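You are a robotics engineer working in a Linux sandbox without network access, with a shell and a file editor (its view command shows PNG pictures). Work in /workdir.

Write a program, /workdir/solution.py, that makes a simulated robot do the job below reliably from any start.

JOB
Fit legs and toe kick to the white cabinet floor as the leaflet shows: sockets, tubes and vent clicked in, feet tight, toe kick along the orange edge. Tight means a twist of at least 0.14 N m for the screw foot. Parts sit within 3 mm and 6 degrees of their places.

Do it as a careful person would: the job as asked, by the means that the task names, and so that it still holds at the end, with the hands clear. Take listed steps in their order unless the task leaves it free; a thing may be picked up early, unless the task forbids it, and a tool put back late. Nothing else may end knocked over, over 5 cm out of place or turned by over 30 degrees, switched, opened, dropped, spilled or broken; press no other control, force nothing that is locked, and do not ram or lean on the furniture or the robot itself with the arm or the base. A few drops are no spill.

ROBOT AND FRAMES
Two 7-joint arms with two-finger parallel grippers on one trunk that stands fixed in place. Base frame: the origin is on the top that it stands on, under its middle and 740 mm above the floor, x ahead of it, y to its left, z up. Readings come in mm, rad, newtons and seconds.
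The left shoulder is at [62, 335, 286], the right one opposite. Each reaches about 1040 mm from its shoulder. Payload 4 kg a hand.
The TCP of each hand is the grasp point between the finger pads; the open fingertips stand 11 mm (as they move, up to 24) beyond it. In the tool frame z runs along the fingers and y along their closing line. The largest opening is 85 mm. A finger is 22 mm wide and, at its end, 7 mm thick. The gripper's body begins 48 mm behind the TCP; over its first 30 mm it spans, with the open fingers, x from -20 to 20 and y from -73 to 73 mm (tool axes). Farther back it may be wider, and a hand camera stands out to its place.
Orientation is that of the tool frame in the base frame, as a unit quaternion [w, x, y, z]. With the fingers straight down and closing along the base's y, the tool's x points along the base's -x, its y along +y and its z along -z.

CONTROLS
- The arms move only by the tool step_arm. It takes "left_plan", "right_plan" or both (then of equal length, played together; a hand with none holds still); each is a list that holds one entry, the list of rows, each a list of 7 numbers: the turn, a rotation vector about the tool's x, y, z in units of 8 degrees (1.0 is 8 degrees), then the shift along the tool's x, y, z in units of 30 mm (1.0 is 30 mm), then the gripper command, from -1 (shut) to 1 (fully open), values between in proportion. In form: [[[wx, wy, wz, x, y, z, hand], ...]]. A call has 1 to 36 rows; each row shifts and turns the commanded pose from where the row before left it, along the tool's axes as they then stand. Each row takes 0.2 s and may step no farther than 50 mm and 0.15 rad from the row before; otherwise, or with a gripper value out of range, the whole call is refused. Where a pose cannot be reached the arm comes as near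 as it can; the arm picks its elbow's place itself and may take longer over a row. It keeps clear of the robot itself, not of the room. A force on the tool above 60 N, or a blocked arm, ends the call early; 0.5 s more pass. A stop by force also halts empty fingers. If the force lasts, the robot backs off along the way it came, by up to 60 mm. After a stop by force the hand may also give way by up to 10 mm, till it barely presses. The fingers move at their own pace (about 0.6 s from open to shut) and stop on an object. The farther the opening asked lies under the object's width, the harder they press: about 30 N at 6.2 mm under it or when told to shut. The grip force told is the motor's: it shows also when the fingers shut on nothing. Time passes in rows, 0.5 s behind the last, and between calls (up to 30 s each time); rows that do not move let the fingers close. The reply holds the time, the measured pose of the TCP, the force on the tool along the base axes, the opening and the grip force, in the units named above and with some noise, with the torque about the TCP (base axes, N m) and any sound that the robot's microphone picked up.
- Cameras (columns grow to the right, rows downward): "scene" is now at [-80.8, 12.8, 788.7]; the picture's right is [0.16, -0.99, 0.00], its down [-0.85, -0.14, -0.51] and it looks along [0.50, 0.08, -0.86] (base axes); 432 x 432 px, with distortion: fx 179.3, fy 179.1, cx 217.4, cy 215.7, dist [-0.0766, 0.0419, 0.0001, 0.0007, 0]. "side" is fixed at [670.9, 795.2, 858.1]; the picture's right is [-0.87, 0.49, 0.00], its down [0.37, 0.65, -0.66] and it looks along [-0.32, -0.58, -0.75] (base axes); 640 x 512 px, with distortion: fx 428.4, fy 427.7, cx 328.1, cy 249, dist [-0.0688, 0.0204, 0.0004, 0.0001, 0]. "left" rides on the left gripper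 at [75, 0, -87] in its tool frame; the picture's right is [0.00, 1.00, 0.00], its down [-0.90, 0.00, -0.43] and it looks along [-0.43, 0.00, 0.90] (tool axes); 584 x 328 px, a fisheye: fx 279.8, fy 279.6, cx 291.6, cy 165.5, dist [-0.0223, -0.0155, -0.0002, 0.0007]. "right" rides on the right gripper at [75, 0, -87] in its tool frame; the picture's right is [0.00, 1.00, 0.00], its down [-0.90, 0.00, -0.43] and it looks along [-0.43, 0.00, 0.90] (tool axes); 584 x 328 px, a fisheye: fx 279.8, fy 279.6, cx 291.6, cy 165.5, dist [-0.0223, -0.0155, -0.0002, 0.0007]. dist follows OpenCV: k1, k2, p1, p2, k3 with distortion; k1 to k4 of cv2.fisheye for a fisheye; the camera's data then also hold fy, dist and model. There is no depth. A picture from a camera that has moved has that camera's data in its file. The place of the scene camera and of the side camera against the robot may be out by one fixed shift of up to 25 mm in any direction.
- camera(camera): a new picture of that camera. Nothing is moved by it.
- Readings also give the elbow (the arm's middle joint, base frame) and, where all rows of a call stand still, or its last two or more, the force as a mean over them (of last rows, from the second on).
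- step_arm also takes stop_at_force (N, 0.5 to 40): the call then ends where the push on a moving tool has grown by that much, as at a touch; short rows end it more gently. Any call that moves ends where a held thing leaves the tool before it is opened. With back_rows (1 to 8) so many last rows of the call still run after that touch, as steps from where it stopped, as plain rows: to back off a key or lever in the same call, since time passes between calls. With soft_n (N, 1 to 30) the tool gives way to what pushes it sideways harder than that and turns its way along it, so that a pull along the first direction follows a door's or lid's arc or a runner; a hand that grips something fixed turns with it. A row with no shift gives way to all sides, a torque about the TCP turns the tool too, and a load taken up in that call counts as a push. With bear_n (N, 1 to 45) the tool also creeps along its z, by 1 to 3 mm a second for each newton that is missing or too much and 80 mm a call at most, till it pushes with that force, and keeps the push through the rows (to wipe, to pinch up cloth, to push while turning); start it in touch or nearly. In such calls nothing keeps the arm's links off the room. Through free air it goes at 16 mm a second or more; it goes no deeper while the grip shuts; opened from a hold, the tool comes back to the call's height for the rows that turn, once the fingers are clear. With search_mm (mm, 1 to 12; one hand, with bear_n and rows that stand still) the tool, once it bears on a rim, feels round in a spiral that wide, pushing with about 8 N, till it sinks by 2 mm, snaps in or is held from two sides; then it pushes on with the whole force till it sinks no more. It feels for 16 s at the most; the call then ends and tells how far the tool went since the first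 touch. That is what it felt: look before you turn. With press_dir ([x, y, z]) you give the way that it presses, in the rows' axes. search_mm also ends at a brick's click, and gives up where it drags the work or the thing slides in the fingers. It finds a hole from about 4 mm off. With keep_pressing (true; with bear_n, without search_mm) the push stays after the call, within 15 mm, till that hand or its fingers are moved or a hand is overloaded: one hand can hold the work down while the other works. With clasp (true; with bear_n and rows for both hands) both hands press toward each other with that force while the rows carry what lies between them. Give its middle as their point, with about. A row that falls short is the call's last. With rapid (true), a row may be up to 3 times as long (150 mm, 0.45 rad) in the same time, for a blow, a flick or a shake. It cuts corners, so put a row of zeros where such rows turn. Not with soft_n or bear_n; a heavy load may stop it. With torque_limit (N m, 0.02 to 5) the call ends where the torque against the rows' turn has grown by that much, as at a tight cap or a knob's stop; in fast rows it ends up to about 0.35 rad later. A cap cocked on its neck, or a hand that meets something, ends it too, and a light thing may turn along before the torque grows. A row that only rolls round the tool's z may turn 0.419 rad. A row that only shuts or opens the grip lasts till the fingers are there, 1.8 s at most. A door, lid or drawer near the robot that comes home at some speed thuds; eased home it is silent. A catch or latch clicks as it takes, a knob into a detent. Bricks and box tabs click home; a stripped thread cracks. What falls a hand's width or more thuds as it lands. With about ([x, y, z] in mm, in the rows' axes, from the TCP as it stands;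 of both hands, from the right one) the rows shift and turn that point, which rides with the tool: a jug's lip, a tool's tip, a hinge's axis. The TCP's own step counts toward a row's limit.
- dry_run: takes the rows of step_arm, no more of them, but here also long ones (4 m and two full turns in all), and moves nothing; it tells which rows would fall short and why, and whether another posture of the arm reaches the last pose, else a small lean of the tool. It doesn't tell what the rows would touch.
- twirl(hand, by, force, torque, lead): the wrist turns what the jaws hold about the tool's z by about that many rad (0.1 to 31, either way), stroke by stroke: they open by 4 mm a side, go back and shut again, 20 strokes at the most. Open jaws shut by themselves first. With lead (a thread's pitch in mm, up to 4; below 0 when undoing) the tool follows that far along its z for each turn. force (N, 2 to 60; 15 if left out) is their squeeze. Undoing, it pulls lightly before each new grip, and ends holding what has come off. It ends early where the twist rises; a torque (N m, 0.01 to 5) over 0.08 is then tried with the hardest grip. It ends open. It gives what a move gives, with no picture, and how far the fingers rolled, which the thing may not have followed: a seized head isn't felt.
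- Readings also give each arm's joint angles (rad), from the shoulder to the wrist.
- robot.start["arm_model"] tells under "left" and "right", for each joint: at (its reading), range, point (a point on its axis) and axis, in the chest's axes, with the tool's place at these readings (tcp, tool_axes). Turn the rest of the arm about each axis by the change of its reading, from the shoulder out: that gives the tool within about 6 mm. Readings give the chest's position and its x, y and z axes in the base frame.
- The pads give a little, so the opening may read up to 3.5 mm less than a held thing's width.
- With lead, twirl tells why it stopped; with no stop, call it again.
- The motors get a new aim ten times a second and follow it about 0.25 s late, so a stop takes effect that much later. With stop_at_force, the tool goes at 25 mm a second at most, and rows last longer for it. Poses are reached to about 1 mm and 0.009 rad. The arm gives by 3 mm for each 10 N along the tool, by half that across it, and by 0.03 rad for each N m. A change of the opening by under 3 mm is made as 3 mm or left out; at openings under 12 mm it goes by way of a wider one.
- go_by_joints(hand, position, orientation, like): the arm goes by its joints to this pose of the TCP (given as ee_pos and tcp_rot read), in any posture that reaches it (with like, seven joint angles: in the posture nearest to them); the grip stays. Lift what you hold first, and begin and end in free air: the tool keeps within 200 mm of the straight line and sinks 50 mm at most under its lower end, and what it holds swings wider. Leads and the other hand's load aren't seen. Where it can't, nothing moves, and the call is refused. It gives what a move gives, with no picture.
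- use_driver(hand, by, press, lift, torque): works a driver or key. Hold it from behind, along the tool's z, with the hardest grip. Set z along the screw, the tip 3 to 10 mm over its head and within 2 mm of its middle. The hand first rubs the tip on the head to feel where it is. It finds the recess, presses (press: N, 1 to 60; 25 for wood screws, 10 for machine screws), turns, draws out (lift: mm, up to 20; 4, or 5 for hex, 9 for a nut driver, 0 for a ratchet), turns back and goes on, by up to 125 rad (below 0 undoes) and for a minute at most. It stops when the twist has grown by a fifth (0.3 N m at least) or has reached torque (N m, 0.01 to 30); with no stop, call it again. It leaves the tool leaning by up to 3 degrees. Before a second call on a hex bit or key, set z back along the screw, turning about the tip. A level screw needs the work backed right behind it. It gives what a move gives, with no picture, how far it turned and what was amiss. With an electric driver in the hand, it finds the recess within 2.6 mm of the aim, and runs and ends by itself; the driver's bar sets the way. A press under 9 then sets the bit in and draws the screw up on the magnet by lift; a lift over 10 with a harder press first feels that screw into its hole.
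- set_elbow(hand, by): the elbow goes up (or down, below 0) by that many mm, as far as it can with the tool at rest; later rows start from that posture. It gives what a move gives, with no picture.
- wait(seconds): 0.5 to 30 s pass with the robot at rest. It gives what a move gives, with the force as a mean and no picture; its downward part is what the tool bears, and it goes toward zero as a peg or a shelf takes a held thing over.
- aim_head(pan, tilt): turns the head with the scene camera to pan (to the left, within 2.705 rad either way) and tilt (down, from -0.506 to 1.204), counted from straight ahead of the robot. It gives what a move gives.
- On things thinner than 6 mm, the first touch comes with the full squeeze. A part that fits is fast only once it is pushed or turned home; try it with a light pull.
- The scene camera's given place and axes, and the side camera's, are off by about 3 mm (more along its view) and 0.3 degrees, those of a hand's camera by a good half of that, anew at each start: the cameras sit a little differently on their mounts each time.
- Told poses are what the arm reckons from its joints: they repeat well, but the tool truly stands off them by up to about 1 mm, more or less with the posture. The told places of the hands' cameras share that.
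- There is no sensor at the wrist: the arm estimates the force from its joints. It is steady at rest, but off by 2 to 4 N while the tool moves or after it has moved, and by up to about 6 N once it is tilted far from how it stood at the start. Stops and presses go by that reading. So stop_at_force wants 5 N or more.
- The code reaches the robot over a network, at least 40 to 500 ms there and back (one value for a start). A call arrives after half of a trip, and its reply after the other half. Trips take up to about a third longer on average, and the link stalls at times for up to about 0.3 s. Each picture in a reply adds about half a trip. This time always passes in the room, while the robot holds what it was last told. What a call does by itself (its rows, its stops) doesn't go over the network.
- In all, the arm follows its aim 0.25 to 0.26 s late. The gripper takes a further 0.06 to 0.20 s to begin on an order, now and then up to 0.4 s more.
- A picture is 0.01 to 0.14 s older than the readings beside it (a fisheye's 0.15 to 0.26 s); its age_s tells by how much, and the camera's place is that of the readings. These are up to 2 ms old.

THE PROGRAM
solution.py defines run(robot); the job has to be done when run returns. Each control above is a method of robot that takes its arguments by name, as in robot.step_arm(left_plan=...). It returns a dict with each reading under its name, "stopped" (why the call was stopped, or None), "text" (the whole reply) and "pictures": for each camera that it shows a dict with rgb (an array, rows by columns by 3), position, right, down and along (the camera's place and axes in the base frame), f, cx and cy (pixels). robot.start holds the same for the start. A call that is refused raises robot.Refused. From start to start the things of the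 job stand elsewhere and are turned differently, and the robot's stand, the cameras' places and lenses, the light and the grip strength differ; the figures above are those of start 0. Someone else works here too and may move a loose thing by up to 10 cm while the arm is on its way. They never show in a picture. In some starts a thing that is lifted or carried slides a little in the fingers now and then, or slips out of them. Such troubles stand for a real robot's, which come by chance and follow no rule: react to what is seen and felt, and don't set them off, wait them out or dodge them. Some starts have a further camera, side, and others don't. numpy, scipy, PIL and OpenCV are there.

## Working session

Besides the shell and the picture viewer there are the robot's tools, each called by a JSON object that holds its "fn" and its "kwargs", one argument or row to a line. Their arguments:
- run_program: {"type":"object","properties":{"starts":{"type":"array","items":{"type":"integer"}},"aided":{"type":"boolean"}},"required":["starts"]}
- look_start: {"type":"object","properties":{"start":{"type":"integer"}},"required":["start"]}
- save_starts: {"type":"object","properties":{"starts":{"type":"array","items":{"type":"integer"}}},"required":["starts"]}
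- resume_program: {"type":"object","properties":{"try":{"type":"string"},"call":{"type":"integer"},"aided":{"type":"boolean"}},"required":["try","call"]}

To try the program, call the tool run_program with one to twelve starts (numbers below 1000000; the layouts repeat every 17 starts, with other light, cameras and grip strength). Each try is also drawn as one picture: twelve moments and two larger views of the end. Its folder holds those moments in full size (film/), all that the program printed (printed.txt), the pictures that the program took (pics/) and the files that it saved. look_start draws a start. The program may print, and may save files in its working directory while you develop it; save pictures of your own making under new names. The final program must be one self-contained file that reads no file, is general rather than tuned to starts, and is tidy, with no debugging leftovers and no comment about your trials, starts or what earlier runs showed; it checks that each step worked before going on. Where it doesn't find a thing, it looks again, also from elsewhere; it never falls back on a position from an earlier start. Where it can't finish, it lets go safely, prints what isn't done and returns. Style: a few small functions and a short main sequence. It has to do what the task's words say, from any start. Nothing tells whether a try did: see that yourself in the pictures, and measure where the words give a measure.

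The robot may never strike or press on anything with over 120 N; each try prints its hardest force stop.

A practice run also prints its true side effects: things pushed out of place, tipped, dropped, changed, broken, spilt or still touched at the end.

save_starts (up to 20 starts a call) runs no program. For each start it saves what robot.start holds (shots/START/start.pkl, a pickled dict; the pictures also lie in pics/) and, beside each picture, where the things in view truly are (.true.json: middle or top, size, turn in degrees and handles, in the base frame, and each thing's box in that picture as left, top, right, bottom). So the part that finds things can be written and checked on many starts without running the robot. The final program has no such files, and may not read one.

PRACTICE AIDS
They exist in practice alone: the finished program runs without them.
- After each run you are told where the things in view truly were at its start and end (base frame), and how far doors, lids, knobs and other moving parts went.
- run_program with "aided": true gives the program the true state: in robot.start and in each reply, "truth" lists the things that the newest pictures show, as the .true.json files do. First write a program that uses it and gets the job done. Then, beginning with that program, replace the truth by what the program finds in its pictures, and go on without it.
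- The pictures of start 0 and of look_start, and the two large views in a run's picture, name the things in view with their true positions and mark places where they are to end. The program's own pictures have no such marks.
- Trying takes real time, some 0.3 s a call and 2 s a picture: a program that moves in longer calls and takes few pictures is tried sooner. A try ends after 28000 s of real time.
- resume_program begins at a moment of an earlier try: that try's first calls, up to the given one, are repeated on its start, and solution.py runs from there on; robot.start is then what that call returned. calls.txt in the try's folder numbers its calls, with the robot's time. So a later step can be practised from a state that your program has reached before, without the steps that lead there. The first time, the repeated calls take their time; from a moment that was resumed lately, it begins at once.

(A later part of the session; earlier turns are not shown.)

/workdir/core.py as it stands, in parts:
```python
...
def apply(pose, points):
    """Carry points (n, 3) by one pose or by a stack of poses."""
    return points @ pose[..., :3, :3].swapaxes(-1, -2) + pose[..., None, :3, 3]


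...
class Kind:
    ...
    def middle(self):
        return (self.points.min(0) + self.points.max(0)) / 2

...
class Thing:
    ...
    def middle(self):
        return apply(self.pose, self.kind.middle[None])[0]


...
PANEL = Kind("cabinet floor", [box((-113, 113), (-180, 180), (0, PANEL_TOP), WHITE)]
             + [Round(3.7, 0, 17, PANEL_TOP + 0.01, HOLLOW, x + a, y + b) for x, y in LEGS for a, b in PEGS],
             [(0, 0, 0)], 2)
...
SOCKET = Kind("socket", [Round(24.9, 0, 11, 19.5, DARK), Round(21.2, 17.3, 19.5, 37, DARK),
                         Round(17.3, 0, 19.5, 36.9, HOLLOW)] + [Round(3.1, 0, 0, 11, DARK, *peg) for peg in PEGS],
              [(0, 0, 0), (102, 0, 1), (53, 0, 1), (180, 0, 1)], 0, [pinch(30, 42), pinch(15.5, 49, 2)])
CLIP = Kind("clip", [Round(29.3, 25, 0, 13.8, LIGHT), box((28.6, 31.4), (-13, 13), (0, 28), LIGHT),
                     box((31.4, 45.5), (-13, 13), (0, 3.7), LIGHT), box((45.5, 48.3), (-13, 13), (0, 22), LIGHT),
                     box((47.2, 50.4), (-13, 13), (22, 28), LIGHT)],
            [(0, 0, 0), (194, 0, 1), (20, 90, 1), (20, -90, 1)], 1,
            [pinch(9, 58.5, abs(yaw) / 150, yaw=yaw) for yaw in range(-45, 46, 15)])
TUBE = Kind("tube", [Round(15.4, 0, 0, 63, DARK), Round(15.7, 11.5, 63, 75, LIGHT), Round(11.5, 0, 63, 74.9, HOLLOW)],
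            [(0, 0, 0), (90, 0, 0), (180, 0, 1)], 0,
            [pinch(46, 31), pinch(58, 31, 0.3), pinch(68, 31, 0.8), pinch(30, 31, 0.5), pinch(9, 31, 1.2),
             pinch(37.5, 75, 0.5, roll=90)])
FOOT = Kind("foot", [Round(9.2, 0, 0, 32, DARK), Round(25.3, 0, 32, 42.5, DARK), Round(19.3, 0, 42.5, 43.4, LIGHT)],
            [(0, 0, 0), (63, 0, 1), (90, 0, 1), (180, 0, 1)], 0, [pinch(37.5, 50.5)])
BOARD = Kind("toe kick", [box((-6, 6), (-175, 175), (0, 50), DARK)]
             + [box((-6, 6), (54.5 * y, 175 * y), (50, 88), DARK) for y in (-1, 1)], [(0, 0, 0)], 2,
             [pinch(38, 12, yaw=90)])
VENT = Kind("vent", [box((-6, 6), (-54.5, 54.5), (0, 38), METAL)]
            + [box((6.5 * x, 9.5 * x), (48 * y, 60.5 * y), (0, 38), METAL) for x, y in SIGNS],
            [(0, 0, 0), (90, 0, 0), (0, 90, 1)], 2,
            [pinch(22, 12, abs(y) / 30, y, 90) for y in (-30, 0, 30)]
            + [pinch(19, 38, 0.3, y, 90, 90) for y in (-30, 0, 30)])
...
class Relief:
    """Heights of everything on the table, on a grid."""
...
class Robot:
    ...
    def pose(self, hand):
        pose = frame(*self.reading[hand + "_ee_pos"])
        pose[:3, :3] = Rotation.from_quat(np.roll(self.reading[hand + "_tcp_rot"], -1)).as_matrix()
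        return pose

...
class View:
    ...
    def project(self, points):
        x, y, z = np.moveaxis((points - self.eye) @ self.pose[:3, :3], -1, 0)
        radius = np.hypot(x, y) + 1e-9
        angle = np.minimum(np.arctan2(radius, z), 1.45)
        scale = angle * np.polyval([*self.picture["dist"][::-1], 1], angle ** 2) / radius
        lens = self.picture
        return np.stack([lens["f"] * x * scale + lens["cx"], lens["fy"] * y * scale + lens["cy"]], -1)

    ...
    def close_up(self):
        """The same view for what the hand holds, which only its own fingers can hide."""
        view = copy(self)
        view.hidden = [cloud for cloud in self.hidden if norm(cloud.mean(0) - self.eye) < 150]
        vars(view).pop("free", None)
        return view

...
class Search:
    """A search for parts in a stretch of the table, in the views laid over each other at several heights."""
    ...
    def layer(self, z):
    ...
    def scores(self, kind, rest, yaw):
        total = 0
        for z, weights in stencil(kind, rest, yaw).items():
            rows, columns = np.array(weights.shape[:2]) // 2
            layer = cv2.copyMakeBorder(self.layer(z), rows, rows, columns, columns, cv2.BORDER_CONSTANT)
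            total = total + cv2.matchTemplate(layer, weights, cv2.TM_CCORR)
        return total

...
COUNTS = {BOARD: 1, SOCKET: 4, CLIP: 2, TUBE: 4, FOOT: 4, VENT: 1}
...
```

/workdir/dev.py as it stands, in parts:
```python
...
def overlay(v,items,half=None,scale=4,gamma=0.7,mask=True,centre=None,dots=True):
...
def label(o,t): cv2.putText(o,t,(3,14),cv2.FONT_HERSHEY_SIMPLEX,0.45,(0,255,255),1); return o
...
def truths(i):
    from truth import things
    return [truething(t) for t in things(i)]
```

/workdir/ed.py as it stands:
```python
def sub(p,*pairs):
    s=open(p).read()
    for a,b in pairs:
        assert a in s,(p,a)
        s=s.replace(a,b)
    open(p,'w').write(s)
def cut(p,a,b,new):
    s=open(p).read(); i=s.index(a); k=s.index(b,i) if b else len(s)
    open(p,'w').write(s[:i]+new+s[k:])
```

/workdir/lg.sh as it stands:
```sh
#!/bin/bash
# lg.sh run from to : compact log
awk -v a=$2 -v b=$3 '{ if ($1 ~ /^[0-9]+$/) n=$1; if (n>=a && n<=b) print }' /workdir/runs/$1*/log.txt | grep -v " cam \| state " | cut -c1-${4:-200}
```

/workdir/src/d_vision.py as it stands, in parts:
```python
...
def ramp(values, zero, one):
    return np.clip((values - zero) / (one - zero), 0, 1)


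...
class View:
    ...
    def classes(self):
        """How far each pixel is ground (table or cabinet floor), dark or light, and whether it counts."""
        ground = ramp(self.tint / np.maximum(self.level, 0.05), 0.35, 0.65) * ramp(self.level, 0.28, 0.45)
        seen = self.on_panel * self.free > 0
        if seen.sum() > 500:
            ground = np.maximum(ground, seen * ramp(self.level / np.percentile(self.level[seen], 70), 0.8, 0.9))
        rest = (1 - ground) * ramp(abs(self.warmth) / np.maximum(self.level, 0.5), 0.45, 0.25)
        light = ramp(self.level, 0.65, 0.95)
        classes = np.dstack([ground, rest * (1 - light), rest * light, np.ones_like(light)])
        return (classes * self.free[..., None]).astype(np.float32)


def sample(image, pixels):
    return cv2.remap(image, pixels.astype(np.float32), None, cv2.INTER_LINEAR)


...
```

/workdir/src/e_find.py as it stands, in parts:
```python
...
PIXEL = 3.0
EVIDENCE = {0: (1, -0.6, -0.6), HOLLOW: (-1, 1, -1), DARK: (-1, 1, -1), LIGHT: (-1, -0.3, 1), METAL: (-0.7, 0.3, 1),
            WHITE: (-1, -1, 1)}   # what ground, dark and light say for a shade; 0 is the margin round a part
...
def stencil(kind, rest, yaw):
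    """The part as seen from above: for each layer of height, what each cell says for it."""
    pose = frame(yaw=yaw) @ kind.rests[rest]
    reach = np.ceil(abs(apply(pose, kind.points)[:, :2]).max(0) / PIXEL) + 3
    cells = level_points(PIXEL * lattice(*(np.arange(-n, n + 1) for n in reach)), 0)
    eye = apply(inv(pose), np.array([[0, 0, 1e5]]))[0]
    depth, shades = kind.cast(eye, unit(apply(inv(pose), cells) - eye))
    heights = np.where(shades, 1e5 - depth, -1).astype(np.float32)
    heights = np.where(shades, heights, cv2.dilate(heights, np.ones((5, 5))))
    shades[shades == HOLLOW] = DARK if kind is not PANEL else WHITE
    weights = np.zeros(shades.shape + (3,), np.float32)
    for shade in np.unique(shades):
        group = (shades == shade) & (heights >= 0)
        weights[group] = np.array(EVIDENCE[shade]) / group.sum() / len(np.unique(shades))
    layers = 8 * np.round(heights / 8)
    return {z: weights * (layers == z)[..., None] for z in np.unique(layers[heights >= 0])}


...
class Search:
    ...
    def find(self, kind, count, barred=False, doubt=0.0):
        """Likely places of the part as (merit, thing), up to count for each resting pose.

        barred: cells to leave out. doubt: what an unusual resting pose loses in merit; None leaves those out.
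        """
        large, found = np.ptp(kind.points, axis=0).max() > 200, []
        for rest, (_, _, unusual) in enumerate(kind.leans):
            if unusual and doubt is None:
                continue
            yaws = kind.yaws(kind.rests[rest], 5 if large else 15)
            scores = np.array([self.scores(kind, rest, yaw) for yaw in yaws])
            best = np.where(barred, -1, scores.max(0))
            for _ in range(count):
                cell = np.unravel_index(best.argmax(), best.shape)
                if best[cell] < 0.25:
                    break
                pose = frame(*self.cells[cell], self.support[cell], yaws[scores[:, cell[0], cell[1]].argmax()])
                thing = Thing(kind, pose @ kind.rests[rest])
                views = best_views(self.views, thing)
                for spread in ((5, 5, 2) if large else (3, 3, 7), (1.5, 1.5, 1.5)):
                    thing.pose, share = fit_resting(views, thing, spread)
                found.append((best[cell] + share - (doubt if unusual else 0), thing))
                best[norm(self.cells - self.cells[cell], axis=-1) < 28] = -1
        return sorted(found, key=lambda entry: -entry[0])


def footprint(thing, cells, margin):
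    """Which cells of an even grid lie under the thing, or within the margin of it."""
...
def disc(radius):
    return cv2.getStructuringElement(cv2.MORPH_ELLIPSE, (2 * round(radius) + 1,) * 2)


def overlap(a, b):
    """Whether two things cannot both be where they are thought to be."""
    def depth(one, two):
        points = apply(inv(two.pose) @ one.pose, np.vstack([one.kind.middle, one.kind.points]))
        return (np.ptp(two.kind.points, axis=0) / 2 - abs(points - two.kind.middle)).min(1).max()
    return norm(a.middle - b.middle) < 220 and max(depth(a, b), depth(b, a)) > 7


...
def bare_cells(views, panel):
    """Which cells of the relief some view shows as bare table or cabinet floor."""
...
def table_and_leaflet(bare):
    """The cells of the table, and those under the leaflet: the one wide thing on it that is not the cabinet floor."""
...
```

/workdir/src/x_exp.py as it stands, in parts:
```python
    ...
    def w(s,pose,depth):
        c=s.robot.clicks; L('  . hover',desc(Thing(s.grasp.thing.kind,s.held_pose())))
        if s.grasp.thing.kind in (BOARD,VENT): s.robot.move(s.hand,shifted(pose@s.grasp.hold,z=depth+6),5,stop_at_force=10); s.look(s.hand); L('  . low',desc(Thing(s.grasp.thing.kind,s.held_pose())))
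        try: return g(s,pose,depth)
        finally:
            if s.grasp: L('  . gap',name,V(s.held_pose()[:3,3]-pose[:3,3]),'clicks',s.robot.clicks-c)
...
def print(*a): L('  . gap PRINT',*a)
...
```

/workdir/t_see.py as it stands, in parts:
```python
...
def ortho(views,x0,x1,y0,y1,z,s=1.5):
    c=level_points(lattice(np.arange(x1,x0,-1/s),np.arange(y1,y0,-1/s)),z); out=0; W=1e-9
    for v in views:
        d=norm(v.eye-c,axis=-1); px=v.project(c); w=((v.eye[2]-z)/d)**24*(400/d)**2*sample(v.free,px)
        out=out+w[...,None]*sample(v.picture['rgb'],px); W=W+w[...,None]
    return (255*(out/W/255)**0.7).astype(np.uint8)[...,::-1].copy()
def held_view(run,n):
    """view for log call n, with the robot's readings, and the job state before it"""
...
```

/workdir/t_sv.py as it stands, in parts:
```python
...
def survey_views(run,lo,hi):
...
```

```bash
cd /workdir && ./lg.sh 022_start21 55 70 170; ./lg.sh 022_start31 55 68 170; ./lg.sh 022_start23 226 238 170;  ./lg.sh 022_start32 214 225 170; ./lg.sh 022_start33 120 133 170; ./lg.sh 022_start21 290 294 170
```

```text
  . calibrate 8 (273.6,169.2,-0.0)(0.0,0.0,0.0) L(-0.7,-1.8,0.7)(0.0,0.2,-0.0) R(-0.1,-2.7,1.5)(-0.2,0.0,-0.1) 
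  . choose 0.4 left socket(327.0,560.1,18.5) yaw0.0 up1.00 T(-3.0,1.1,-0.5) y169.0 t0 fit=True w42 toolz(-0.25,0.07,-0.97) hold(4,-1,45) [10s]
57 141 step l (275.3,169.5,129.6) F(1,1,0) w52.4  
58 146 go_b l (331.1,559.6,114.7) F(-1,1,3) w52.4  
  . fit_resting 0.72 d(2.0,-1.5,0.0) socket(329.0,558.6,18.5) yaw0.0 up1.00 T(-1.0,-0.4,-0.5) y169.0 t0 
61 151 step l (332.0,557.2,44.5) F(1,1,2) w52.4 stop=12 
62 152 step l (332.1,557.2,44.7) F(1,1,2) w0.0  
63 154 step l (332.1,557.3,44.7) F(1,1,2) w52.4  
64 156 step l (331.7,557.6,115.7) F(-1,1,0) w52.4  
  !! TROUBLE the fingers did not get hold of the socket
  . gap PRINT Trying again: the fingers did not get hold of the socket.
  . choose 0.3 left socket(329.0,558.6,18.5) yaw0.0 up1.00 fit=True w42 toolz(-0.18,0.18,-0.97) hold(3,-3,45) [9s]
67 161 step l (331.7,557.7,115.4) F(-1,1,0) w52.4  
68 162 go_b l (331.5,556.0,115.0) F(-1,1,2) w52.4  
  . fit_resting 0.00 d(-1.1,1.3,0.0) socket(327.9,559.9,18.5) yaw0.0 up1.00 
  . calibrate 8 (324.6,119.4,0.0)(0.0,0.0,0.1) L(0.9,-1.7,-0.6)(-0.3,0.1,-0.1) R(2.7,0.3,0.5)(-0.2,0.1,-0.2) 
  . choose 0.5 left socket(155.7,119.5,18.5) yaw0.0 up1.00 T(-1.3,-2.5,-0.5) y-73.0 t0 fit=True w42 toolz(-0.13,0.22,-0.97) hold(2,-3,45) [6s]
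56 140 step l (324.4,117.3,129.7) F(0,0,1) w52.5  
57 142 go_b l (157.5,115.7,115.2) F(1,-0,1) w52.5  
  . fit_resting 0.75 d(0.5,1.4,0.0) socket(156.2,120.9,18.5) yaw0.0 up1.00 T(-0.8,-1.1,-0.5) y-73.0 t0 
60 147 step l (158.0,118.1,45.7) F(-0,0,0) w52.5 stop=12 
61 149 step l (157.9,118.1,45.6) F(-0,0,0) w0.0  
62 150 step l (157.9,118.1,45.6) F(-0,0,0) w51.5  
63 152 step l (158.1,118.0,116.3) F(-0,-2,0) w51.5  
  !! TROUBLE the fingers did not get hold of the socket
  . gap PRINT Trying again: the fingers did not get hold of the socket.
  . choose 0.6 left socket(156.2,120.9,18.5) yaw0.0 up1.00 fit=True w42 toolz(0.00,0.26,-0.97) hold(0,-4,45) 
66 157 step l (158.1,118.0,116.0) F(-0,-1,0) w51.5  
67 158 go_b l (156.5,116.4,114.8) F(0,-0,-0) w51.5  
226 552 step r (375.7,138.5,137.2) F(-0,-0,2) w41.2  
227 554 go_b r (374.8,139.0,187.4) F(0,1,2) w41.2  
228 559 go_b r (132.7,-81.2,149.5) F(-1,2,-1) w41.2  
229 560 go_b r (132.6,-81.6,98.7) F(0,3,0) w41.2  
  . fit_resting 0.80 d(-1.3,1.9,-0.0) tube(135.9,-79.7,15.7) yaw-179.5 up0.00 T(0.9,0.3,0.7) y-179.0 t90 
232 565 step r (130.8,-80.2,30.1) F(-1,1,1) w41.2 stop=12 
233 567 step r (130.7,-80.2,30.1) F(-1,1,1) w0.0  
234 568 step r (130.7,-80.2,30.0) F(-1,1,1) w40.8  
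235 570 step r (131.2,-80.2,100.5) F(-0,2,-0) w40.8  
  . gap after tube(384.4,144.7,62.0) yaw-0.0 up1.00 T(0.4,-0.3,0.0) y-150.0 t0
  !! TROUBLE the fingers did not get hold of the tube
  . gap PRINT Trying again: the fingers did not get hold of the tube.
  . choose 3.7 right tube(135.9,-79.7,15.7) yaw-179.5 up0.00 fit=False w31 toolz(-0.26,-0.00,-0.97) hold(-14,0,42) [48s]
238 601 step r (131.2,-80.3,100.5) F(-0,2,-0) w40.8  
214 494 step r (323.1,73.3,137.7) F(-1,-1,-1) w40.9  
215 496 go_b r (323.8,73.0,337.6) F(-1,2,-1) w41.3  
216 504 go_b r (230.1,-473.0,97.7) F(0,-0,1) w40.9  
  . fit_resting 0.77 d(0.3,-0.5,0.0) tube(220.3,-461.6,15.7) yaw-52.9 up0.00 T(0.3,0.4,0.7) y-53.0 t90 
219 509 step r (229.0,-473.8,27.9) F(0,1,2) w40.9 stop=12 
220 510 step r (229.1,-473.9,28.0) F(0,1,2) w0.0  
221 512 step r (229.1,-473.9,28.0) F(1,1,2) w40.2  
222 514 step r (228.8,-474.6,97.8) F(0,-0,-0) w40.2  
  . gap after tube(317.0,80.9,62.0) yaw-2.6 up1.00 T(-1.0,-0.1,-0.0) y-49.0 t0
  !! TROUBLE the fingers did not get hold of the tube
  . gap PRINT Trying again: the fingers did not get hold of the tube.
  . choose 1.6 right tube(220.3,-461.6,15.7) yaw-52.9 up0.00 fit=True w31 toolz(-0.30,0.40,-0.87) hold(-12,-0,65) [8s]
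225 524 step r (228.8,-474.5,97.6) F(1,0,-1) w40.2  
  . fit_resting 0.68 d(2.0,-1.5,-0.0) socket(199.1,205.3,18.5) yaw0.0 up1.00 T(0.1,-0.7,-0.5) y54.0 t0 
121 285 step l (207.2,203.1,45.9) F(1,1,1) w52.4 stop=12 
122 287 step l (207.7,201.9,46.3) F(1,1,1) w42.8  
123 291 step l (207.5,202.6,116.4) F(-1,-0,-1) w42.8  
  . fit_held d(-0.2,1.0,0.1)(-0.0,-0.0,-0.0) socket(198.1,204.1,88.3) yaw0.1 up1.00 T(-0.9,-0.9,0.3) y54.0 t0 
  . fit_held d(-0.2,0.0,0.2)(-0.3,-0.0,-0.5) socket(197.8,204.0,88.2) yaw-37.3 up1.00 T(-1.2,-1.0,0.2) y54.0 t0 
  . peg_turn -37.4 
  . destination socket(225.7,-332.5,25.5) yaw-3.4 up1.00 final=True q(1.1,1.1,0.0,0.7,-0.5,1.5,-1.3) 
126 294 go_b l (207.1,203.3,166.3) F(1,-0,-2) w42.8  
127 299 go_b l (234.0,-329.1,123.9) F(-1,0,-1) w42.8  
  . fit_held d(-0.3,0.2,0.1)(0.1,-0.0,0.2) socket(225.4,-333.2,95.8) yaw-3.5 up1.00 T(-0.6,-1.2,-0.2) y88.0 t0 
  . peg_turn -0.2 
  . fit_resting 1.00 d(0.8,0.4,0.0) cabinet floor(292.8,-210.9,9.0) yaw-3.3 up1.00 T(-0.2,0.1,0.0) y-94.0 t0 
  . fit_resting 1.00 d(0.8,0.4,0.0) cabinet floor(292.9,-210.9,9.0) yaw-3.3 up1.00 T(-0.1,0.1,0.0) y-94.0 t0 
  . hover socket(225.6,-332.9,95.7) yaw-3.4 up1.00 T(-0.4,-0.9,-0.3) y88.0 t0
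130 305 step l (234.7,-328.2,66.4) F(-0,1,1) w42.8 stop=9 
131 307 step l (235.2,-328.4,58.5) F(-2,3,9) w42.3 stop=9 
  !! TROUBLE the arm fell short
  . gap snap_in (-0.2,-0.3,5.3) clicks 0
  . gap PRINT Trying again: the arm fell short.
132 310 step l (235.2,-328.1,99.1) F(0,1,0) w42.3  
  . destination socket(434.0,222.0,18.5) yaw0.0 up1.00 final=False q(0.1,0.8,0.0,1.5,-0.2,1.3,-0.4) 
133 316 go_b l (442.1,226.8,226.1) F(0,-0,0) w42.3  
290 679 step r (211.2,284.2,135.5) F(-2,-2,-1) w40.7  
  . gap after tube(211.7,293.6,62.0) yaw-0.1 up1.00 T(-2.3,-1.4,-0.0) y-90.0 t0
  !! TROUBLE no way to grasp a tube
  . gap PRINT Trying again: no way to grasp a tube.
293 689 step r (211.1,284.4,171.3) F(0,1,-2) w40.7  
294 691 go_b r (211.1,284.1,220.6) F(-1,-1,-0) w40.7  
```

```bash
cd /workdir && cat > t1.py <<'E'
from t_sv import *
ims=[]
for r,(x,y) in (('022_start29',(440,330)),('022_start30',(440,380)),('022_start25',(440,250)),('022_start33',(470,130))):
    vs,j=survey_views(r,0,42); vs=vs[:12]
    a=ortho(vs,x-120,x+120,y-220,y+220,16,1.0); s=Search(vs,j.panel,(x-120,y-220),(x+120,y+220))
    f=lambda z:cv2.resize((255*s.layer(z)[::-1,::-1]).clip(0,255).astype(np.uint8),a.shape[1::-1])
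    ims.append(np.hstack([label(a,r),f(16),f(40)]))
cv2.imwrite('v/a.png',np.vstack(ims))
E
python3 t1.py
```

```text
(no output)
```

View /workdir/v/a.png

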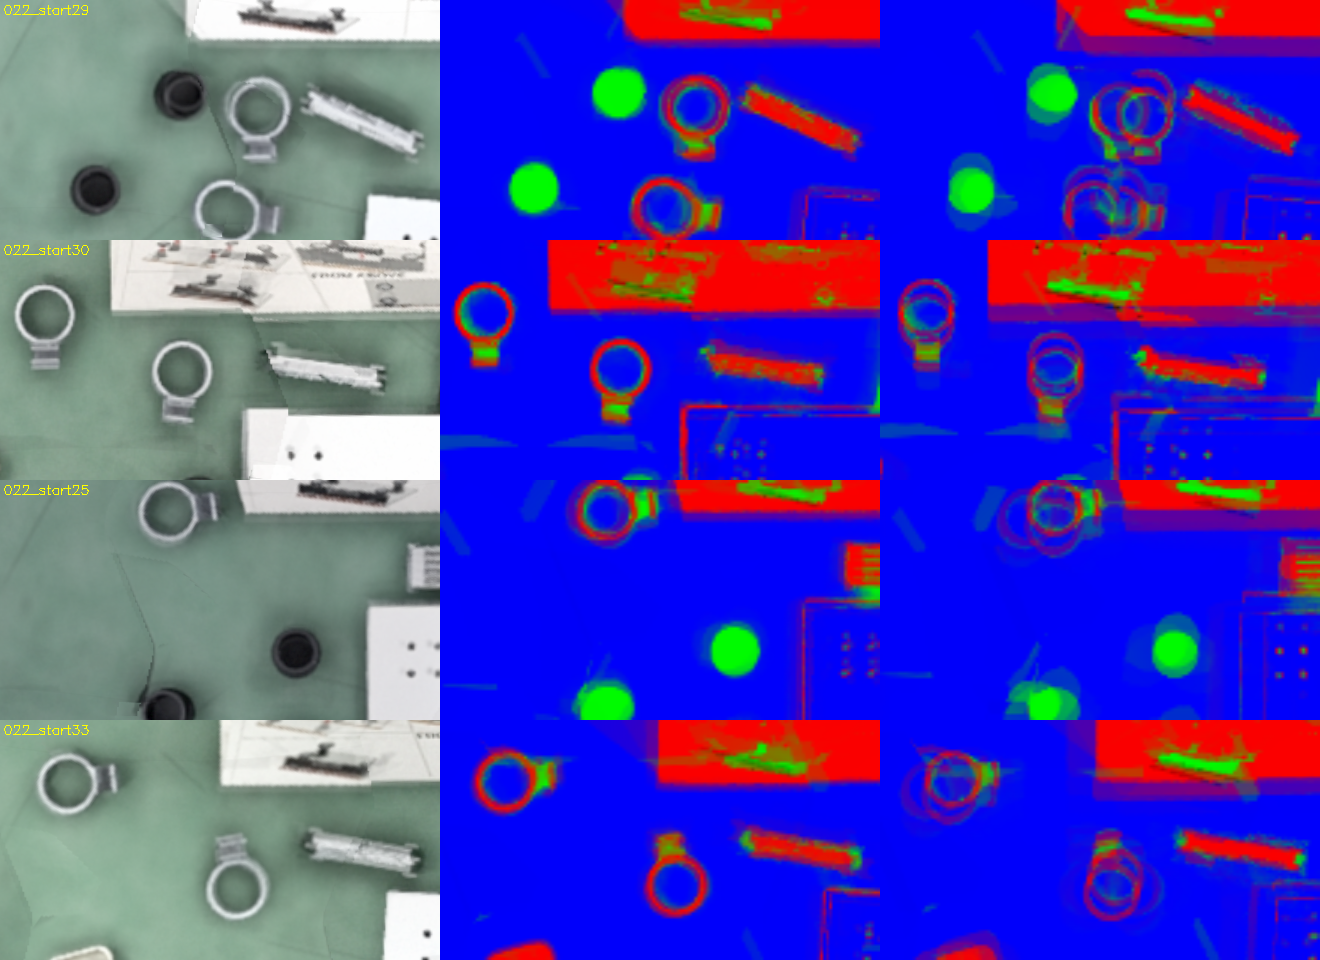

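```bash
cd /workdir && ls -d runs/*/cams.pk | tr '\n' ' '; cat truth.py | head -20; cat > t1.py <<'E'
from t_sv import *
for r in sorted(glob.glob('runs/022_*')):
    r=r[5:]; vs,j=survey_views(r,0,42); vs=vs[:12]; T=truths(int(r.split('start')[1])%17)
    out=[]
    v=vs[10]; R,G,B=cv2.split(v.picture['rgb'].astype(np.float32)); tint=G-(R+B)/2
    tab=(tint>0.12*G)&(G>np.maximum(B,40)); w=(R-B)/G
    pan=(v.on_panel*v.free>0)
    u=vs[1]; R2,G2,B2=cv2.split(u.picture['rgb'].astype(np.float32)); pan=(u.on_panel*u.free>0)
    wood=(w-np.median(w[tab])>0.2)&(v.free>0)&(v.level>1.2)
    print(r,'table %.2f panel %.2f wood'%(np.median(w[tab]),np.median(((R2-B2)/G2)[pan])),np.percentile(w[wood],[10,50,90]),[t.middle.round() for t in T if t.kind is VENT])
E
python3 t1.py 2>&1 | grep -v Warn
```

```text
runs/012_start0/cams.pk runs/013_start0/cams.pk runs/014_start0/cams.pk runs/015_start0/cams.pk runs/016_start0/cams.pk runs/017_start0/cams.pk runs/019_start0/cams.pk runs/020_start1/cams.pk runs/020_start3/cams.pk runs/020_start7/cams.pk runs/020_start9/cams.pk runs/021_start13/cams.pk runs/021_start2/cams.pk runs/021_start4/cams.pk runs/021_start5/cams.pk runs/021_start6/cams.pk runs/021_start7/cams.pk runs/022_start17/cams.pk runs/022_start21/cams.pk runs/022_start22/cams.pk runs/022_start23/cams.pk runs/022_start25/cams.pk runs/022_start27/cams.pk runs/022_start28/cams.pk runs/022_start29/cams.pk runs/022_start30/cams.pk runs/022_start31/cams.pk runs/022_start32/cams.pk runs/022_start33/cams.pk import json,glob
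def things(i):
    out={}
    for f in glob.glob(f'shots/{i}/pics/*.true.json'):
        for t in json.load(open(f))['things']:
            out[(t['name'],tuple(t['centre']))]=t
    return [out[k] for k in sorted(out)]
if __name__=='__main__':
  for i in range(17):
    print('---',i)
    T=things(i)
    names=sorted(set(t['name'] for t in T))
    for n in names:
        print(' ',n, '; '.join(f"{t['centre'][0]:.0f},{t['centre'][1]:.0f},{t['centre'][2]:.0f} y{t['yaw']:.0f}"+(f" t{t['tilt']}" if t['tilt'] else '') for t in T if t['name']==n), [t['size'] for t in T if t['name']==n][0])
  tab=(tint>0.12*G)&(G>np.maximum(B,40)); w=(R-B)/G
  tab=(tint>0.12*G)&(G>np.maximum(B,40)); w=(R-B)/G
  print(r,'table %.2f panel %.2f wood'%(np.median(w[tab]),np.median(((R2-B2)/G2)[pan])),np.percentile(w[wood],[10,50,90]),[t.middle.round() for t in T if t.kind is VENT])
  print(r,'table %.2f panel %.2f wood'%(np.median(w[tab]),np.median(((R2-B2)/G2)[pan])),np.percentile(w[wood],[10,50,90]),[t.middle.round() for t in T if t.kind is VENT])
022_start17 table -0.20 panel -0.02 wood [0.01 0.14 0.25] []
022_start21 table -0.19 panel nan wood [0.04 0.2  0.4 ] []
022_start22 table -0.17 panel 0.00 wood [0.04 0.22 0.35] []
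022_start23 table -0.05 panel nan wood [0.17 0.38 0.52] []
022_start25 table -0.14 panel -0.02 wood [0.07 0.26 0.38] []
022_start27 table -0.15 panel -0.01 wood [0.08 0.24 0.36] []
022_start28 table -0.06 panel 0.00 wood [0.15 0.29 0.41] []
022_start29 table -0.08 panel -0.04 wood [0.14 0.32 0.44] []
022_start30 table -0.12 panel nan wood [0.1  0.24 0.39] []
022_start31 table -0.06 panel 0.07 wood [0.16 0.33 0.46] []
022_start32 table -0.10 panel nan wood [0.12 0.26 0.39] []
022_start33 table -0.08 panel 0.00 wood [0.22 0.33 0.46] []
```

```bash
cd /workdir && python3 - <<'E'
from ed import *
sub('src/d_vision.py',("ramp(abs(self.warmth) / np.maximum(self.level, 0.5), 0.45, 0.25)","ramp(abs(self.warmth) / np.maximum(self.level, 0.6), 0.3, 0.16)"))
sub('src/e_find.py',
("large, found = np.ptp(kind.points, axis=0).max() > 200, []","size, found = np.ptp(kind.points, axis=0).max(), []"),
("5 if large else 15)","5 if size > 100 else 15)"),
("(5, 5, 2) if large else (3, 3, 7)","(5, 5, 2) if size > 200 else (3, 3, 7)"),
("if best[cell] < 0.25:","if best[cell] < 0.12:"),
("found.append((best[cell] + share - (doubt if unusual else 0), thing))","found.append((best[cell] + share - (doubt if unusual else 0), thing)); thing.sc=best[cell],share,_"))
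E
cat > t_find.py <<'E'
from t_sv import *
import time,multiprocessing as mp
VE={0:(563,502,0),2:(495,80,1),4:(431,326,0),5:(485,105,0),6:(479,154,0),7:(485,289,1),8:(473,6,0),10:(482,174,0),11:(493,234,0),12:(439,186,1),13:(429,271,1),14:(467,221,0),15:(433,47,1),16:(460,-11,1)}
def one(r):
    cv2.setNumThreads(1); t0=time.time()
    lay=int(r.split('start')[1])%17; vs,j=survey_views(r,0,44); vs=vs[:12]; T=truths(lay)
    bare, cells = bare_cells(vs, j.panel), Relief.cells()
    table, leaflet = table_and_leaflet(bare | footprint(Thing(PANEL, j.panel), cells, 12))
    s=Search(vs,j.panel); barred = sample((leaflet | ~table).astype(np.float32), (s.cells - Relief.CORNER)[..., ::-1] / Relief.CELL) > 0
    out=r[2:].replace('start','')+' '
    for k in KINDS:
        F=s.find(k,COUNTS[k]+6,barred,None); TT=[(t.middle,abs(t.pose[2,2])) for t in T if t.kind is k] if k is not VENT else [(np.array([*VE[lay][:2],0]),VE[lay][2])] if lay in VE else []
        ok=lambda t,u:norm((t.middle-u[0])[:2])<(12 if k is not BOARD else 15) and abs(abs(t.pose[2,2])-u[1])<0.3
        hits=[max([(m,t) for m,t in F if ok(t,u)] or [(0,None)],key=lambda e:e[0]) for u in TT]
        fal=[(m,t) for m,t in F if not any(ok(t,u) for u in TT) and not any(h and overlap(t,h) and mm>m for mm,h in hits)]
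        m,t=min(hits,key=lambda e:e[0]) if hits else (0,None)
        out+='| %s '%k.name[:4]+('%.2f+%.2f#%d'%(t.sc[0],t.sc[1],max(h.sc[2] for _,h in hits)) if t else 'MISS')+(' x%.2f+%.2f(%d,%d,%d)'%(*fal[0][1].sc[:2],*fal[0][1].middle[:2],abs(fal[0][1].pose[2,2])+.5) if fal else '')
    return out+' %.0fs'%(time.time()-t0)
KINDS=[{'b':BOARD,'s':SOCKET,'c':CLIP,'t':TUBE,'f':FOOT,'v':VENT}[c] for c in sys.argv[1]]
if __name__=='__main__':
    R=[f.split('/')[1] for p in sys.argv[2:] for f in sorted(glob.glob(f'runs/{p}*/cams.pk'))]
    with mp.Pool(2) as P:
        for o in P.imap(one,R): print(o,flush=True)
E
OMP_NUM_THREADS=1 OPENBLAS_NUM_THREADS=1 python3 t_find.py bcv 020 021 022
```

```text
0_1 | toe  0.41+0.69#0 x0.34+0.45(465,-148,1)| clip 0.48+0.60#1 x0.37+0.12(428,374,1)| vent MISS x0.55+0.53(435,295,0) 12s
0_3 | toe  0.43+0.75#0 x0.36+0.53(515,-485,1)| clip 0.51+0.61#1 x0.36+0.17(289,202,1)| vent MISS x0.51+0.22(15,440,0) 12s
0_7 | toe  0.38+0.64#0 x0.37+0.45(519,-197,1)| clip 0.50+0.75#1 x0.36+0.16(382,638,1)| vent 0.48+0.60#0 x0.47+0.16(-60,502,1) 11s
0_9 | toe  0.34+0.58#0 x0.30+0.35(514,-207,1)| clip 0.50+0.69#1 x0.36+0.15(350,534,1)| vent MISS x0.55+0.54(491,229,1) 11s
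1_13 | toe  0.16+0.73#4 x0.18+0.26(154,134,1)| clip 0.52+0.70#1 x0.35+0.22(322,638,1)| vent 0.54+0.60#0 x0.53+0.26(350,-72,0) 11s
1_2 | toe  0.39+0.82#0 x0.33+0.50(515,-302,1)| clip 0.48+0.52#1 x0.36+0.12(426,473,1)| vent 0.59+0.49#0 x0.47+0.17(-60,-259,1) 11s
1_4 | toe  0.37+0.76#0 x0.29+0.49(465,-149,1)| clip 0.43+0.50#1 x0.37+0.11(257,640,1)| vent 0.63+0.36#0 x0.51+0.23(-7,-443,1) 11s
1_5 | toe  0.35+0.80#0 x0.30+0.52(514,-290,1)| clip 0.45+0.57#1 x0.36+0.13(259,384,1)| vent 0.54+0.45#0 x0.47+0.17(-63,-247,1) 10s
1_6 | toe  0.24+0.70#0 x0.21+0.32(472,-228,1)| clip 0.45+0.50#1 x0.36+0.13(372,511,1)| vent 0.67+0.43#0 x0.47+0.15(-60,523,1) 11s
1_7 | toe  0.37+0.64#0 x0.36+0.45(519,-194,1)| clip 0.49+0.74#1 x0.37+0.15(382,638,1)| vent 0.50+0.50#0 x0.46+0.15(-61,509,1) 11s
2_17 | toe  0.31+0.80#0 x0.27+0.57(515,-199,1)| clip 0.59+0.83#1 x0.36+0.17(266,512,1)| vent 0.70+0.79#0 x0.45+0.34(400,-122,0) 10s
2_21 | toe  0.32+0.68#0 x0.26+0.46(462,-150,1)| clip 0.52+0.58#1 x0.36+0.24(248,594,1)| vent 0.57+0.54#0 x0.49+0.24(-6,-443,1) 10s
2_22 | toe  0.42+0.80#0 x0.35+0.44(516,-309,1)| clip 0.52+0.67#1 x0.37+0.11(305,461,1)| vent 0.56+0.47#0 x0.47+0.19(80,-579,1) 11s
2_23 | toe  0.25+0.66#0 x0.19+0.39(479,-299,1)| clip 0.47+0.64#1 x0.36+0.12(284,477,1)| vent 0.67+0.51#0 x0.46+0.15(-60,515,1) 11s
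2_25 | toe  0.44+0.79#0 x0.33+0.49(515,-340,1)| clip 0.34+0.42#7 x0.35+0.14(265,340,1)| vent 0.56+0.45#0 x0.49+0.21(151,-669,1) 10s
2_27 | toe  0.23+0.69#0 x0.20+0.43(479,-211,1)| clip 0.53+0.61#1 x0.37+0.13(343,624,1)| vent 0.62+0.47#0 x0.47+0.31(378,337,1) 10s
2_28 | toe  0.37+0.82#0 x0.31+0.52(515,-200,1)| clip 0.50+0.74#1 x0.36+0.11(354,655,1)| vent 0.59+0.61#0 x0.45+0.17(-59,-88,1) 10s
2_29 | toe  0.42+0.78#0 x0.33+0.54(513,-291,1)| clip MISS x0.36+0.15(168,511,1)| vent 0.57+0.40#0 x0.49+0.18(651,364,1) 11s
2_30 | toe  0.36+0.79#0 x0.30+0.51(469,-146,1)| clip 0.52+0.77#1 x0.34+0.21(329,634,1)| vent 0.46+0.45#1 x0.47+0.25(6,-444,1) 11s
2_31 | toe  0.39+0.82#0 x0.33+0.55(516,-194,1)| clip 0.50+0.69#1 x0.35+0.09(101,-475,1)| vent 0.50+0.46#0 x0.47+0.17(-59,-87,1) 11s
2_32 | toe  0.33+0.75#0 x0.22+0.49(465,-290,1)| clip 0.49+0.58#1 x0.36+0.11(230,374,1)| vent 0.49+0.33#0 x0.45+0.16(210,-455,0) 11s
2_33 | toe  0.38+0.55#0 x0.31+0.43(514,-439,1)| clip 0.51+0.36#1 x0.36+0.11(334,312,1)| vent 0.53+0.49#0 x0.50+0.22(17,437,0) 11s
```

```bash
cd /workdir && cat > t1.py <<'E'
from t_sv import *
ims=[]
for r,k in (('022_start29',CLIP),('022_start25',CLIP),('020_start3',VENT),('021_start13',BOARD)):
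    lay=int(r.split('start')[1])%17; vs,j=survey_views(r,0,44); vs=vs[:12]; T=truths(lay)
    bare, cells = bare_cells(vs, j.panel), Relief.cells()
    table, leaflet = table_and_leaflet(bare | footprint(Thing(PANEL, j.panel), cells, 12))
    s=Search(vs,j.panel); barred = sample((leaflet | ~table).astype(np.float32), (s.cells - Relief.CORNER)[..., ::-1] / Relief.CELL) > 0
    sc=np.array([s.scores(k,0,y) for y in range(0,360,15)]).max(0)
    for t in T:
        if t.kind is k:
            m=norm(s.cells-t.middle[:2],axis=-1)<12; print(r,t.middle,sc[m].max(),barred[m].mean(),np.degrees(np.arctan2(t.pose[1,0],t.pose[0,0])))
    a=(255*s.layer(16 if k is not BOARD else 88)).clip(0,255).astype(np.uint8); a[barred]//=2
    b=cv2.applyColorMap((sc*400).clip(0,255).astype(np.uint8),cv2.COLORMAP_TURBO)
    ims.append(np.hstack([a[::-1,::-1],b[::-1,::-1]]))
cv2.imwrite('v/a.png',np.vstack(ims))
E
python3 t1.py
```

```text
022_start29 [347. 312.  14.] 0.3028679 0.0 -97.0
022_start29 [442. 293.  14.] 0.34659207 0.0 -178.0
022_start25 [ 85. 134.  14.] 0.50309205 0.0 100.0
022_start25 [531. 296.  14.] 0.3404497 0.0 -83.0
021_start13 [ 465. -120.   50.] 0.16656923 0.0 0.0
```

View /workdir/v/a.png

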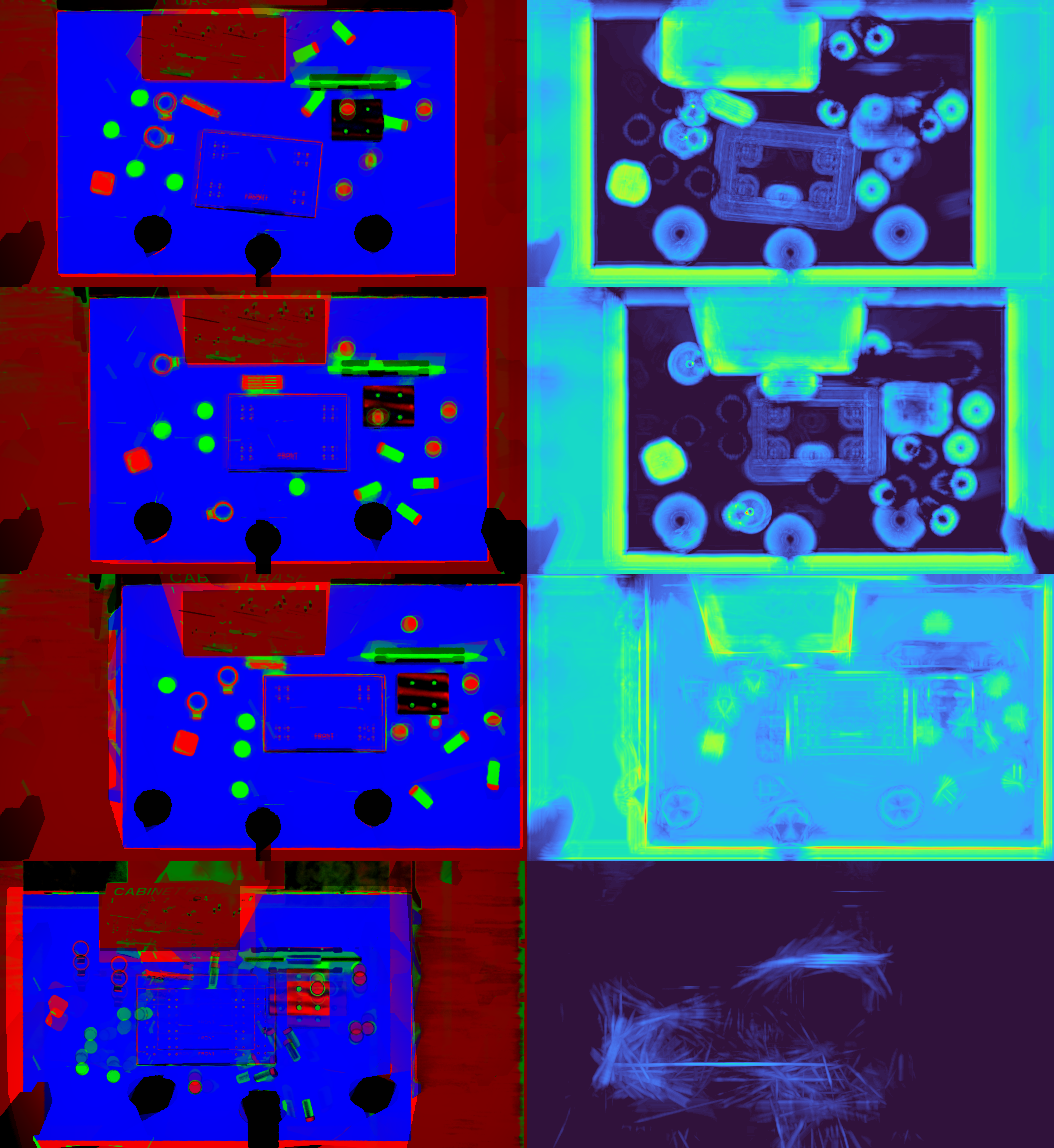

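```bash
cd /workdir && python3 - <<'E'
from ed import *
sub('src/e_find.py',
("EVIDENCE = {0: (1, -0.6, -0.6),","EVIDENCE = {0: (1, -0.6, -1.5),"),("METAL: (-0.7, 0.3, 1)","METAL: (-1, 0.3, 1)"),
("/ PIXEL) + 3\n","/ PIXEL) + 4\n"),
("""    heights = np.where(shades, heights, cv2.dilate(heights, np.ones((5, 5))))
""","""    margin = np.where(cv2.dilate(heights, disc(1)) < 0, cv2.dilate(heights, disc(3)), -1)
    heights = np.where(shades, heights, margin)
"""))
sub('t_find.py',("VE={0:","VE={1:(435,295,0),9:(491,229,1),3:(495,0,0),0:"),("<(12 if k is not BOARD else 15)","<(25 if k is VENT and lay==3 else 12)"))
E
export OMP_NUM_THREADS=1 OPENBLAS_NUM_THREADS=1; python3 t_find.py bcv 020 021 022 | sed 's/toe  //;s/clip //;s/vent //'
```

```text
0_1 | 0.49+0.69#0 x0.41+0.45(465,-148,1)| 0.60+0.60#1 x0.32+0.12(431,374,1)| 0.66+0.52#0 x0.38+0.18(79,-196,0) 11s
0_3 | 0.52+0.75#0 x0.44+0.46(515,-436,1)| 0.65+0.61#1 x0.29+0.13(504,-167,1)| MISS x0.33+0.39(486,-9,1) 11s
0_7 | 0.48+0.64#0 x0.45+0.45(519,-197,1)| 0.62+0.75#1 x0.30+0.10(406,603,1)| 0.43+0.60#0 x0.37+0.13(124,52,0) 11s
0_9 | 0.40+0.58#0 x0.35+0.35(514,-207,1)| 0.64+0.69#1 x0.29+0.13(281,578,1)| 0.55+0.54#0 x0.41+0.27(388,347,1) 11s
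1_13 | 0.21+0.73#0 x0.19+0.48(465,-150,1)| 0.63+0.70#1 x0.29+0.12(369,631,1)| 0.66+0.60#0 x0.48+0.26(350,-72,0) 11s
1_2 | 0.48+0.82#0 x0.39+0.51(515,-302,1)| 0.55+0.53#1 x0.29+0.12(426,473,1)| 0.61+0.49#0 x0.39+0.16(321,-485,0) 11s
1_4 | 0.44+0.76#0 x0.36+0.49(465,-149,1)| 0.53+0.50#1 x0.28+0.11(257,640,1)| 0.80+0.35#0 x0.42+0.18(175,-27,0) 10s
1_5 | 0.44+0.80#0 x0.38+0.52(514,-294,1)| 0.55+0.57#1 x0.28+0.12(303,465,1)| 0.61+0.45#0 x0.42+0.16(370,-376,0) 11s
1_6 | 0.27+0.70#0 x0.25+0.40(478,-246,1)| 0.55+0.50#1 x0.27+0.12(301,443,1)| 0.79+0.43#0 x0.34+0.19(64,-404,0) 10s
1_7 | 0.47+0.64#0 x0.44+0.45(519,-194,1)| 0.61+0.74#1 x0.30+0.08(406,602,1)| 0.49+0.50#0 x0.37+0.15(233,-371,0) 10s
2_17 | 0.39+0.80#0 x0.35+0.56(515,-201,1)| 0.69+0.83#1 x0.30+0.21(635,504,1)| 0.81+0.79#0 x0.38+0.34(400,-122,0) 10s
2_21 | 0.36+0.68#0 x0.28+0.46(462,-150,1)| 0.62+0.58#1 x0.30+0.17(429,404,1)| 0.70+0.46#0 x0.40+0.16(175,-37,0) 10s
2_22 | 0.48+0.80#0 x0.40+0.42(516,-315,1)| 0.65+0.67#1 x0.29+0.11(305,461,1)| 0.66+0.47#0 x0.40+0.11(308,-493,0) 10s
2_23 | 0.27+0.66#0 x0.24+0.42(478,-250,1)| 0.58+0.64#1 x0.28+0.16(475,230,1)| 0.77+0.51#0 x0.37+0.14(407,-486,0) 10s
2_25 | 0.50+0.79#0 x0.37+0.49(515,-340,1)| 0.38+0.42#1 x0.28+0.16(35,-469,1)| 0.63+0.45#0 x0.40+0.14(267,-358,0) 10s
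2_27 | 0.24+0.68#0 x0.20+0.24(486,-230,1)| 0.69+0.61#1 x0.30+0.09(387,567,1)| 0.75+0.47#0 x0.39+0.31(378,337,1) 10s
2_28 | 0.43+0.82#0 x0.37+0.52(515,-200,1)| 0.62+0.74#1 x0.29+0.08(396,572,1)| 0.65+0.61#0 x0.36+0.21(377,311,1) 10s
2_29 | 0.52+0.78#0 x0.40+0.53(513,-297,1)| 0.33+0.51#1 x0.28+0.15(168,511,1)| 0.53+0.40#0 x0.35+0.18(383,-378,0) 10s
2_30 | 0.42+0.79#0 x0.33+0.51(469,-146,1)| 0.64+0.77#1 x0.28+0.11(475,479,1)| 0.48+0.45#0 x0.33+0.24(353,-70,0) 10s
2_31 | 0.44+0.82#0 x0.39+0.55(516,-194,1)| 0.66+0.66#1 x0.29+0.15(254,467,1)| 0.54+0.45#0 x0.36+0.19(168,-80,0) 10s
2_32 | 0.35+0.75#0 x0.22+0.50(465,-292,1)| 0.55+0.58#1 x0.28+0.11(193,410,1)| 0.51+0.32#0 x0.42+0.16(262,-279,0) 10s
2_33 | 0.47+0.55#0 x0.41+0.41(514,-490,1)| 0.59+0.36#1 x0.26+0.11(334,312,1)| 0.62+0.49#0 x0.39+0.13(270,-643,0) 10s
```

```bash
cd /workdir && export OMP_NUM_THREADS=1 OPENBLAS_NUM_THREADS=1; python3 t_find.py stf 020 021 022 | sed 's/sock //;s/tube //;s/foot //' | sed 's/([^)]*)//g'
```

```text
0_1 | 0.80+0.60#3 x0.50+0.26| 0.68+0.52#3 x0.31+0.16| 0.60+0.51#3 x0.25+0.21 6s
0_3 | 0.80+0.63#3 x0.54+0.36| 0.61+0.62#2 x0.24+0.20| 0.73+0.60#3 x0.23+0.19 7s
0_7 | 0.79+0.65#3 x0.84+0.68| 0.55+0.40#3 x0.22+0.36| 0.59+0.53#3 x0.26+0.23 6s
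0_9 | 0.61+0.47#3 x0.53+0.26| 0.69+0.57#3 x0.30+0.31| 0.69+0.57#3 x0.19+0.19 6s
1_13 | 0.76+0.67#3 x0.38+0.24| 0.54+0.63#3 x0.27+0.25| 0.23+0.71#3 x0.22+0.23 6s
1_2 | 0.73+0.58#3 x0.50+0.26| 0.62+0.59#3 x0.26+0.22| 0.76+0.72#3 x0.18+0.23 6s
1_4 | 0.77+0.61#3 x0.48+0.23| 0.53+0.48#3 x0.29+0.26| 0.53+0.44#3 x0.20+0.22 6s
1_5 | 0.80+0.60#3 x0.51+0.23| 0.79+0.80#3 x0.44+0.10| 0.62+0.53#3 x0.28+0.19 6s
1_6 | 0.72+0.56#3 x0.52+0.23| 0.68+0.44#3 x0.23+0.23| 0.48+0.41#3 x0.18+0.22 7s
1_7 | 0.79+0.65#3 x0.84+0.66| 0.54+0.37#3 x0.26+0.19| 0.65+0.49#3 x0.26+0.21 6s
2_17 | 0.77+0.70#3 x0.50+0.20| 0.65+0.65#3 x0.35+0.74| 0.62+0.65#3 x0.22+0.16 6s
2_21 | 0.80+0.60#3 x0.51+0.27| 0.58+0.60#3 x0.29+0.30| 0.58+0.56#3 x0.25+0.18 6s
2_22 | 0.80+0.68#3 x0.50+0.27| 0.75+0.73#3 x0.30+0.21| 0.58+0.45#3 x0.22+0.25 7s
2_23 | 0.75+0.69#3 x0.53+0.23| 0.70+0.72#3 x0.23+0.29| 0.49+0.57#3 x0.18+0.25 6s
2_25 | 0.65+0.51#3 x0.59+0.32| 0.61+0.74#3 x0.39+0.25| 0.65+0.54#3 x0.22+0.20 7s
2_27 | 0.76+0.56#3 x0.50+0.29| 0.74+0.63#3 x0.24+0.30| 0.62+0.64#3 x0.24+0.22 7s
2_28 | 0.81+0.61#3 x0.46+0.24| 0.66+0.70#3 x0.25+0.20| 0.58+0.70#3 x0.21+0.27 7s
2_29 | 0.73+0.58#3 x0.49+0.23| 0.67+0.61#3 x0.24+0.34| 0.39+0.75#3 x0.23+0.19 7s
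2_30 | 0.71+0.52#3 x0.50+0.22| 0.60+0.42#3 x0.36+0.12| 0.44+0.80#3 x0.21+0.24 7s
2_31 | 0.75+0.57#3 x0.50+0.29| 0.78+0.54#3 x0.24+0.25| 0.41+0.71#3 x0.21+0.24 7s
2_32 | 0.75+0.57#3 x0.51+0.25| 0.73+0.69#3 x0.39+0.15| 0.50+0.61#3 x0.24+0.20 7s
2_33 | 0.77+0.55#3 x0.57+0.22| 0.75+0.65#3 x0.30+0.39| 0.56+0.51#3 x0.21+0.22 7s
```

```bash
cd /workdir && cat > t_ch.py <<'E'
from t_sv import *
def cases():
    out=[]
    for f in sorted(glob.glob('runs/02[1-9]*/log.txt')):
        L=open(f).read().split('\n'); run=f.split('/')[1]
        for i,l in enumerate(L):
            if 'fit_held' in l and ' vent(' in l:
                n=max(int(x.split()[0]) for x in L[i-4:i] if re.match(r'\d+ cam',x))
                v,j=held_view(run,n)
                if v.after and v.after.grasp: out.append((run,n,v.close_up(),v.tool@inv(v.after.grasp.hold),v.after.grasp.width))
    return out
if __name__=='__main__':
    C=cases(); pickle.dump(C,open('v/ch.pk','wb')); ims=[]
    for run,n,v,pose,w in C:
        eye=apply(inv(pose),v.eye[None])[0]; s=np.sign(eye[1])
        c=v.project(apply(pose,np.array([[0,57*s,19.]])))[0]
        o=overlay(v,[(VENT,pose)],half=85,scale=1.6,centre=c,dots=False,mask=False,gamma=0.85)
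        p=(v.project(apply(pose,np.array([[0,64*s,0.]])))[0]-c+85)*1.6; cv2.circle(o,tuple(p.astype(int).tolist()),3,(0,0,255),-1)
        ims.append(label(o,'%s %d %s'%(run[2:].replace('start',''),n,np.round(eye).astype(int))))
    while len(ims)%5: ims.append(0*ims[0])
    cv2.imwrite('v/a.png',np.vstack([np.hstack(ims[i:i+5]) for i in range(0,len(ims),5)]))
E
python3 t_ch.py
```

```text
Traceback (most recent call last):
  File "/workdir/t_ch.py", line 13, in <module>
    C=cases(); pickle.dump(C,open('v/ch.pk','wb')); ims=[]
               ~~~~~~~~~~~^^^^^^^^^^^^^^^^^^^^^^^^
AttributeError: Can't get local object 'job.<locals>.C'
```

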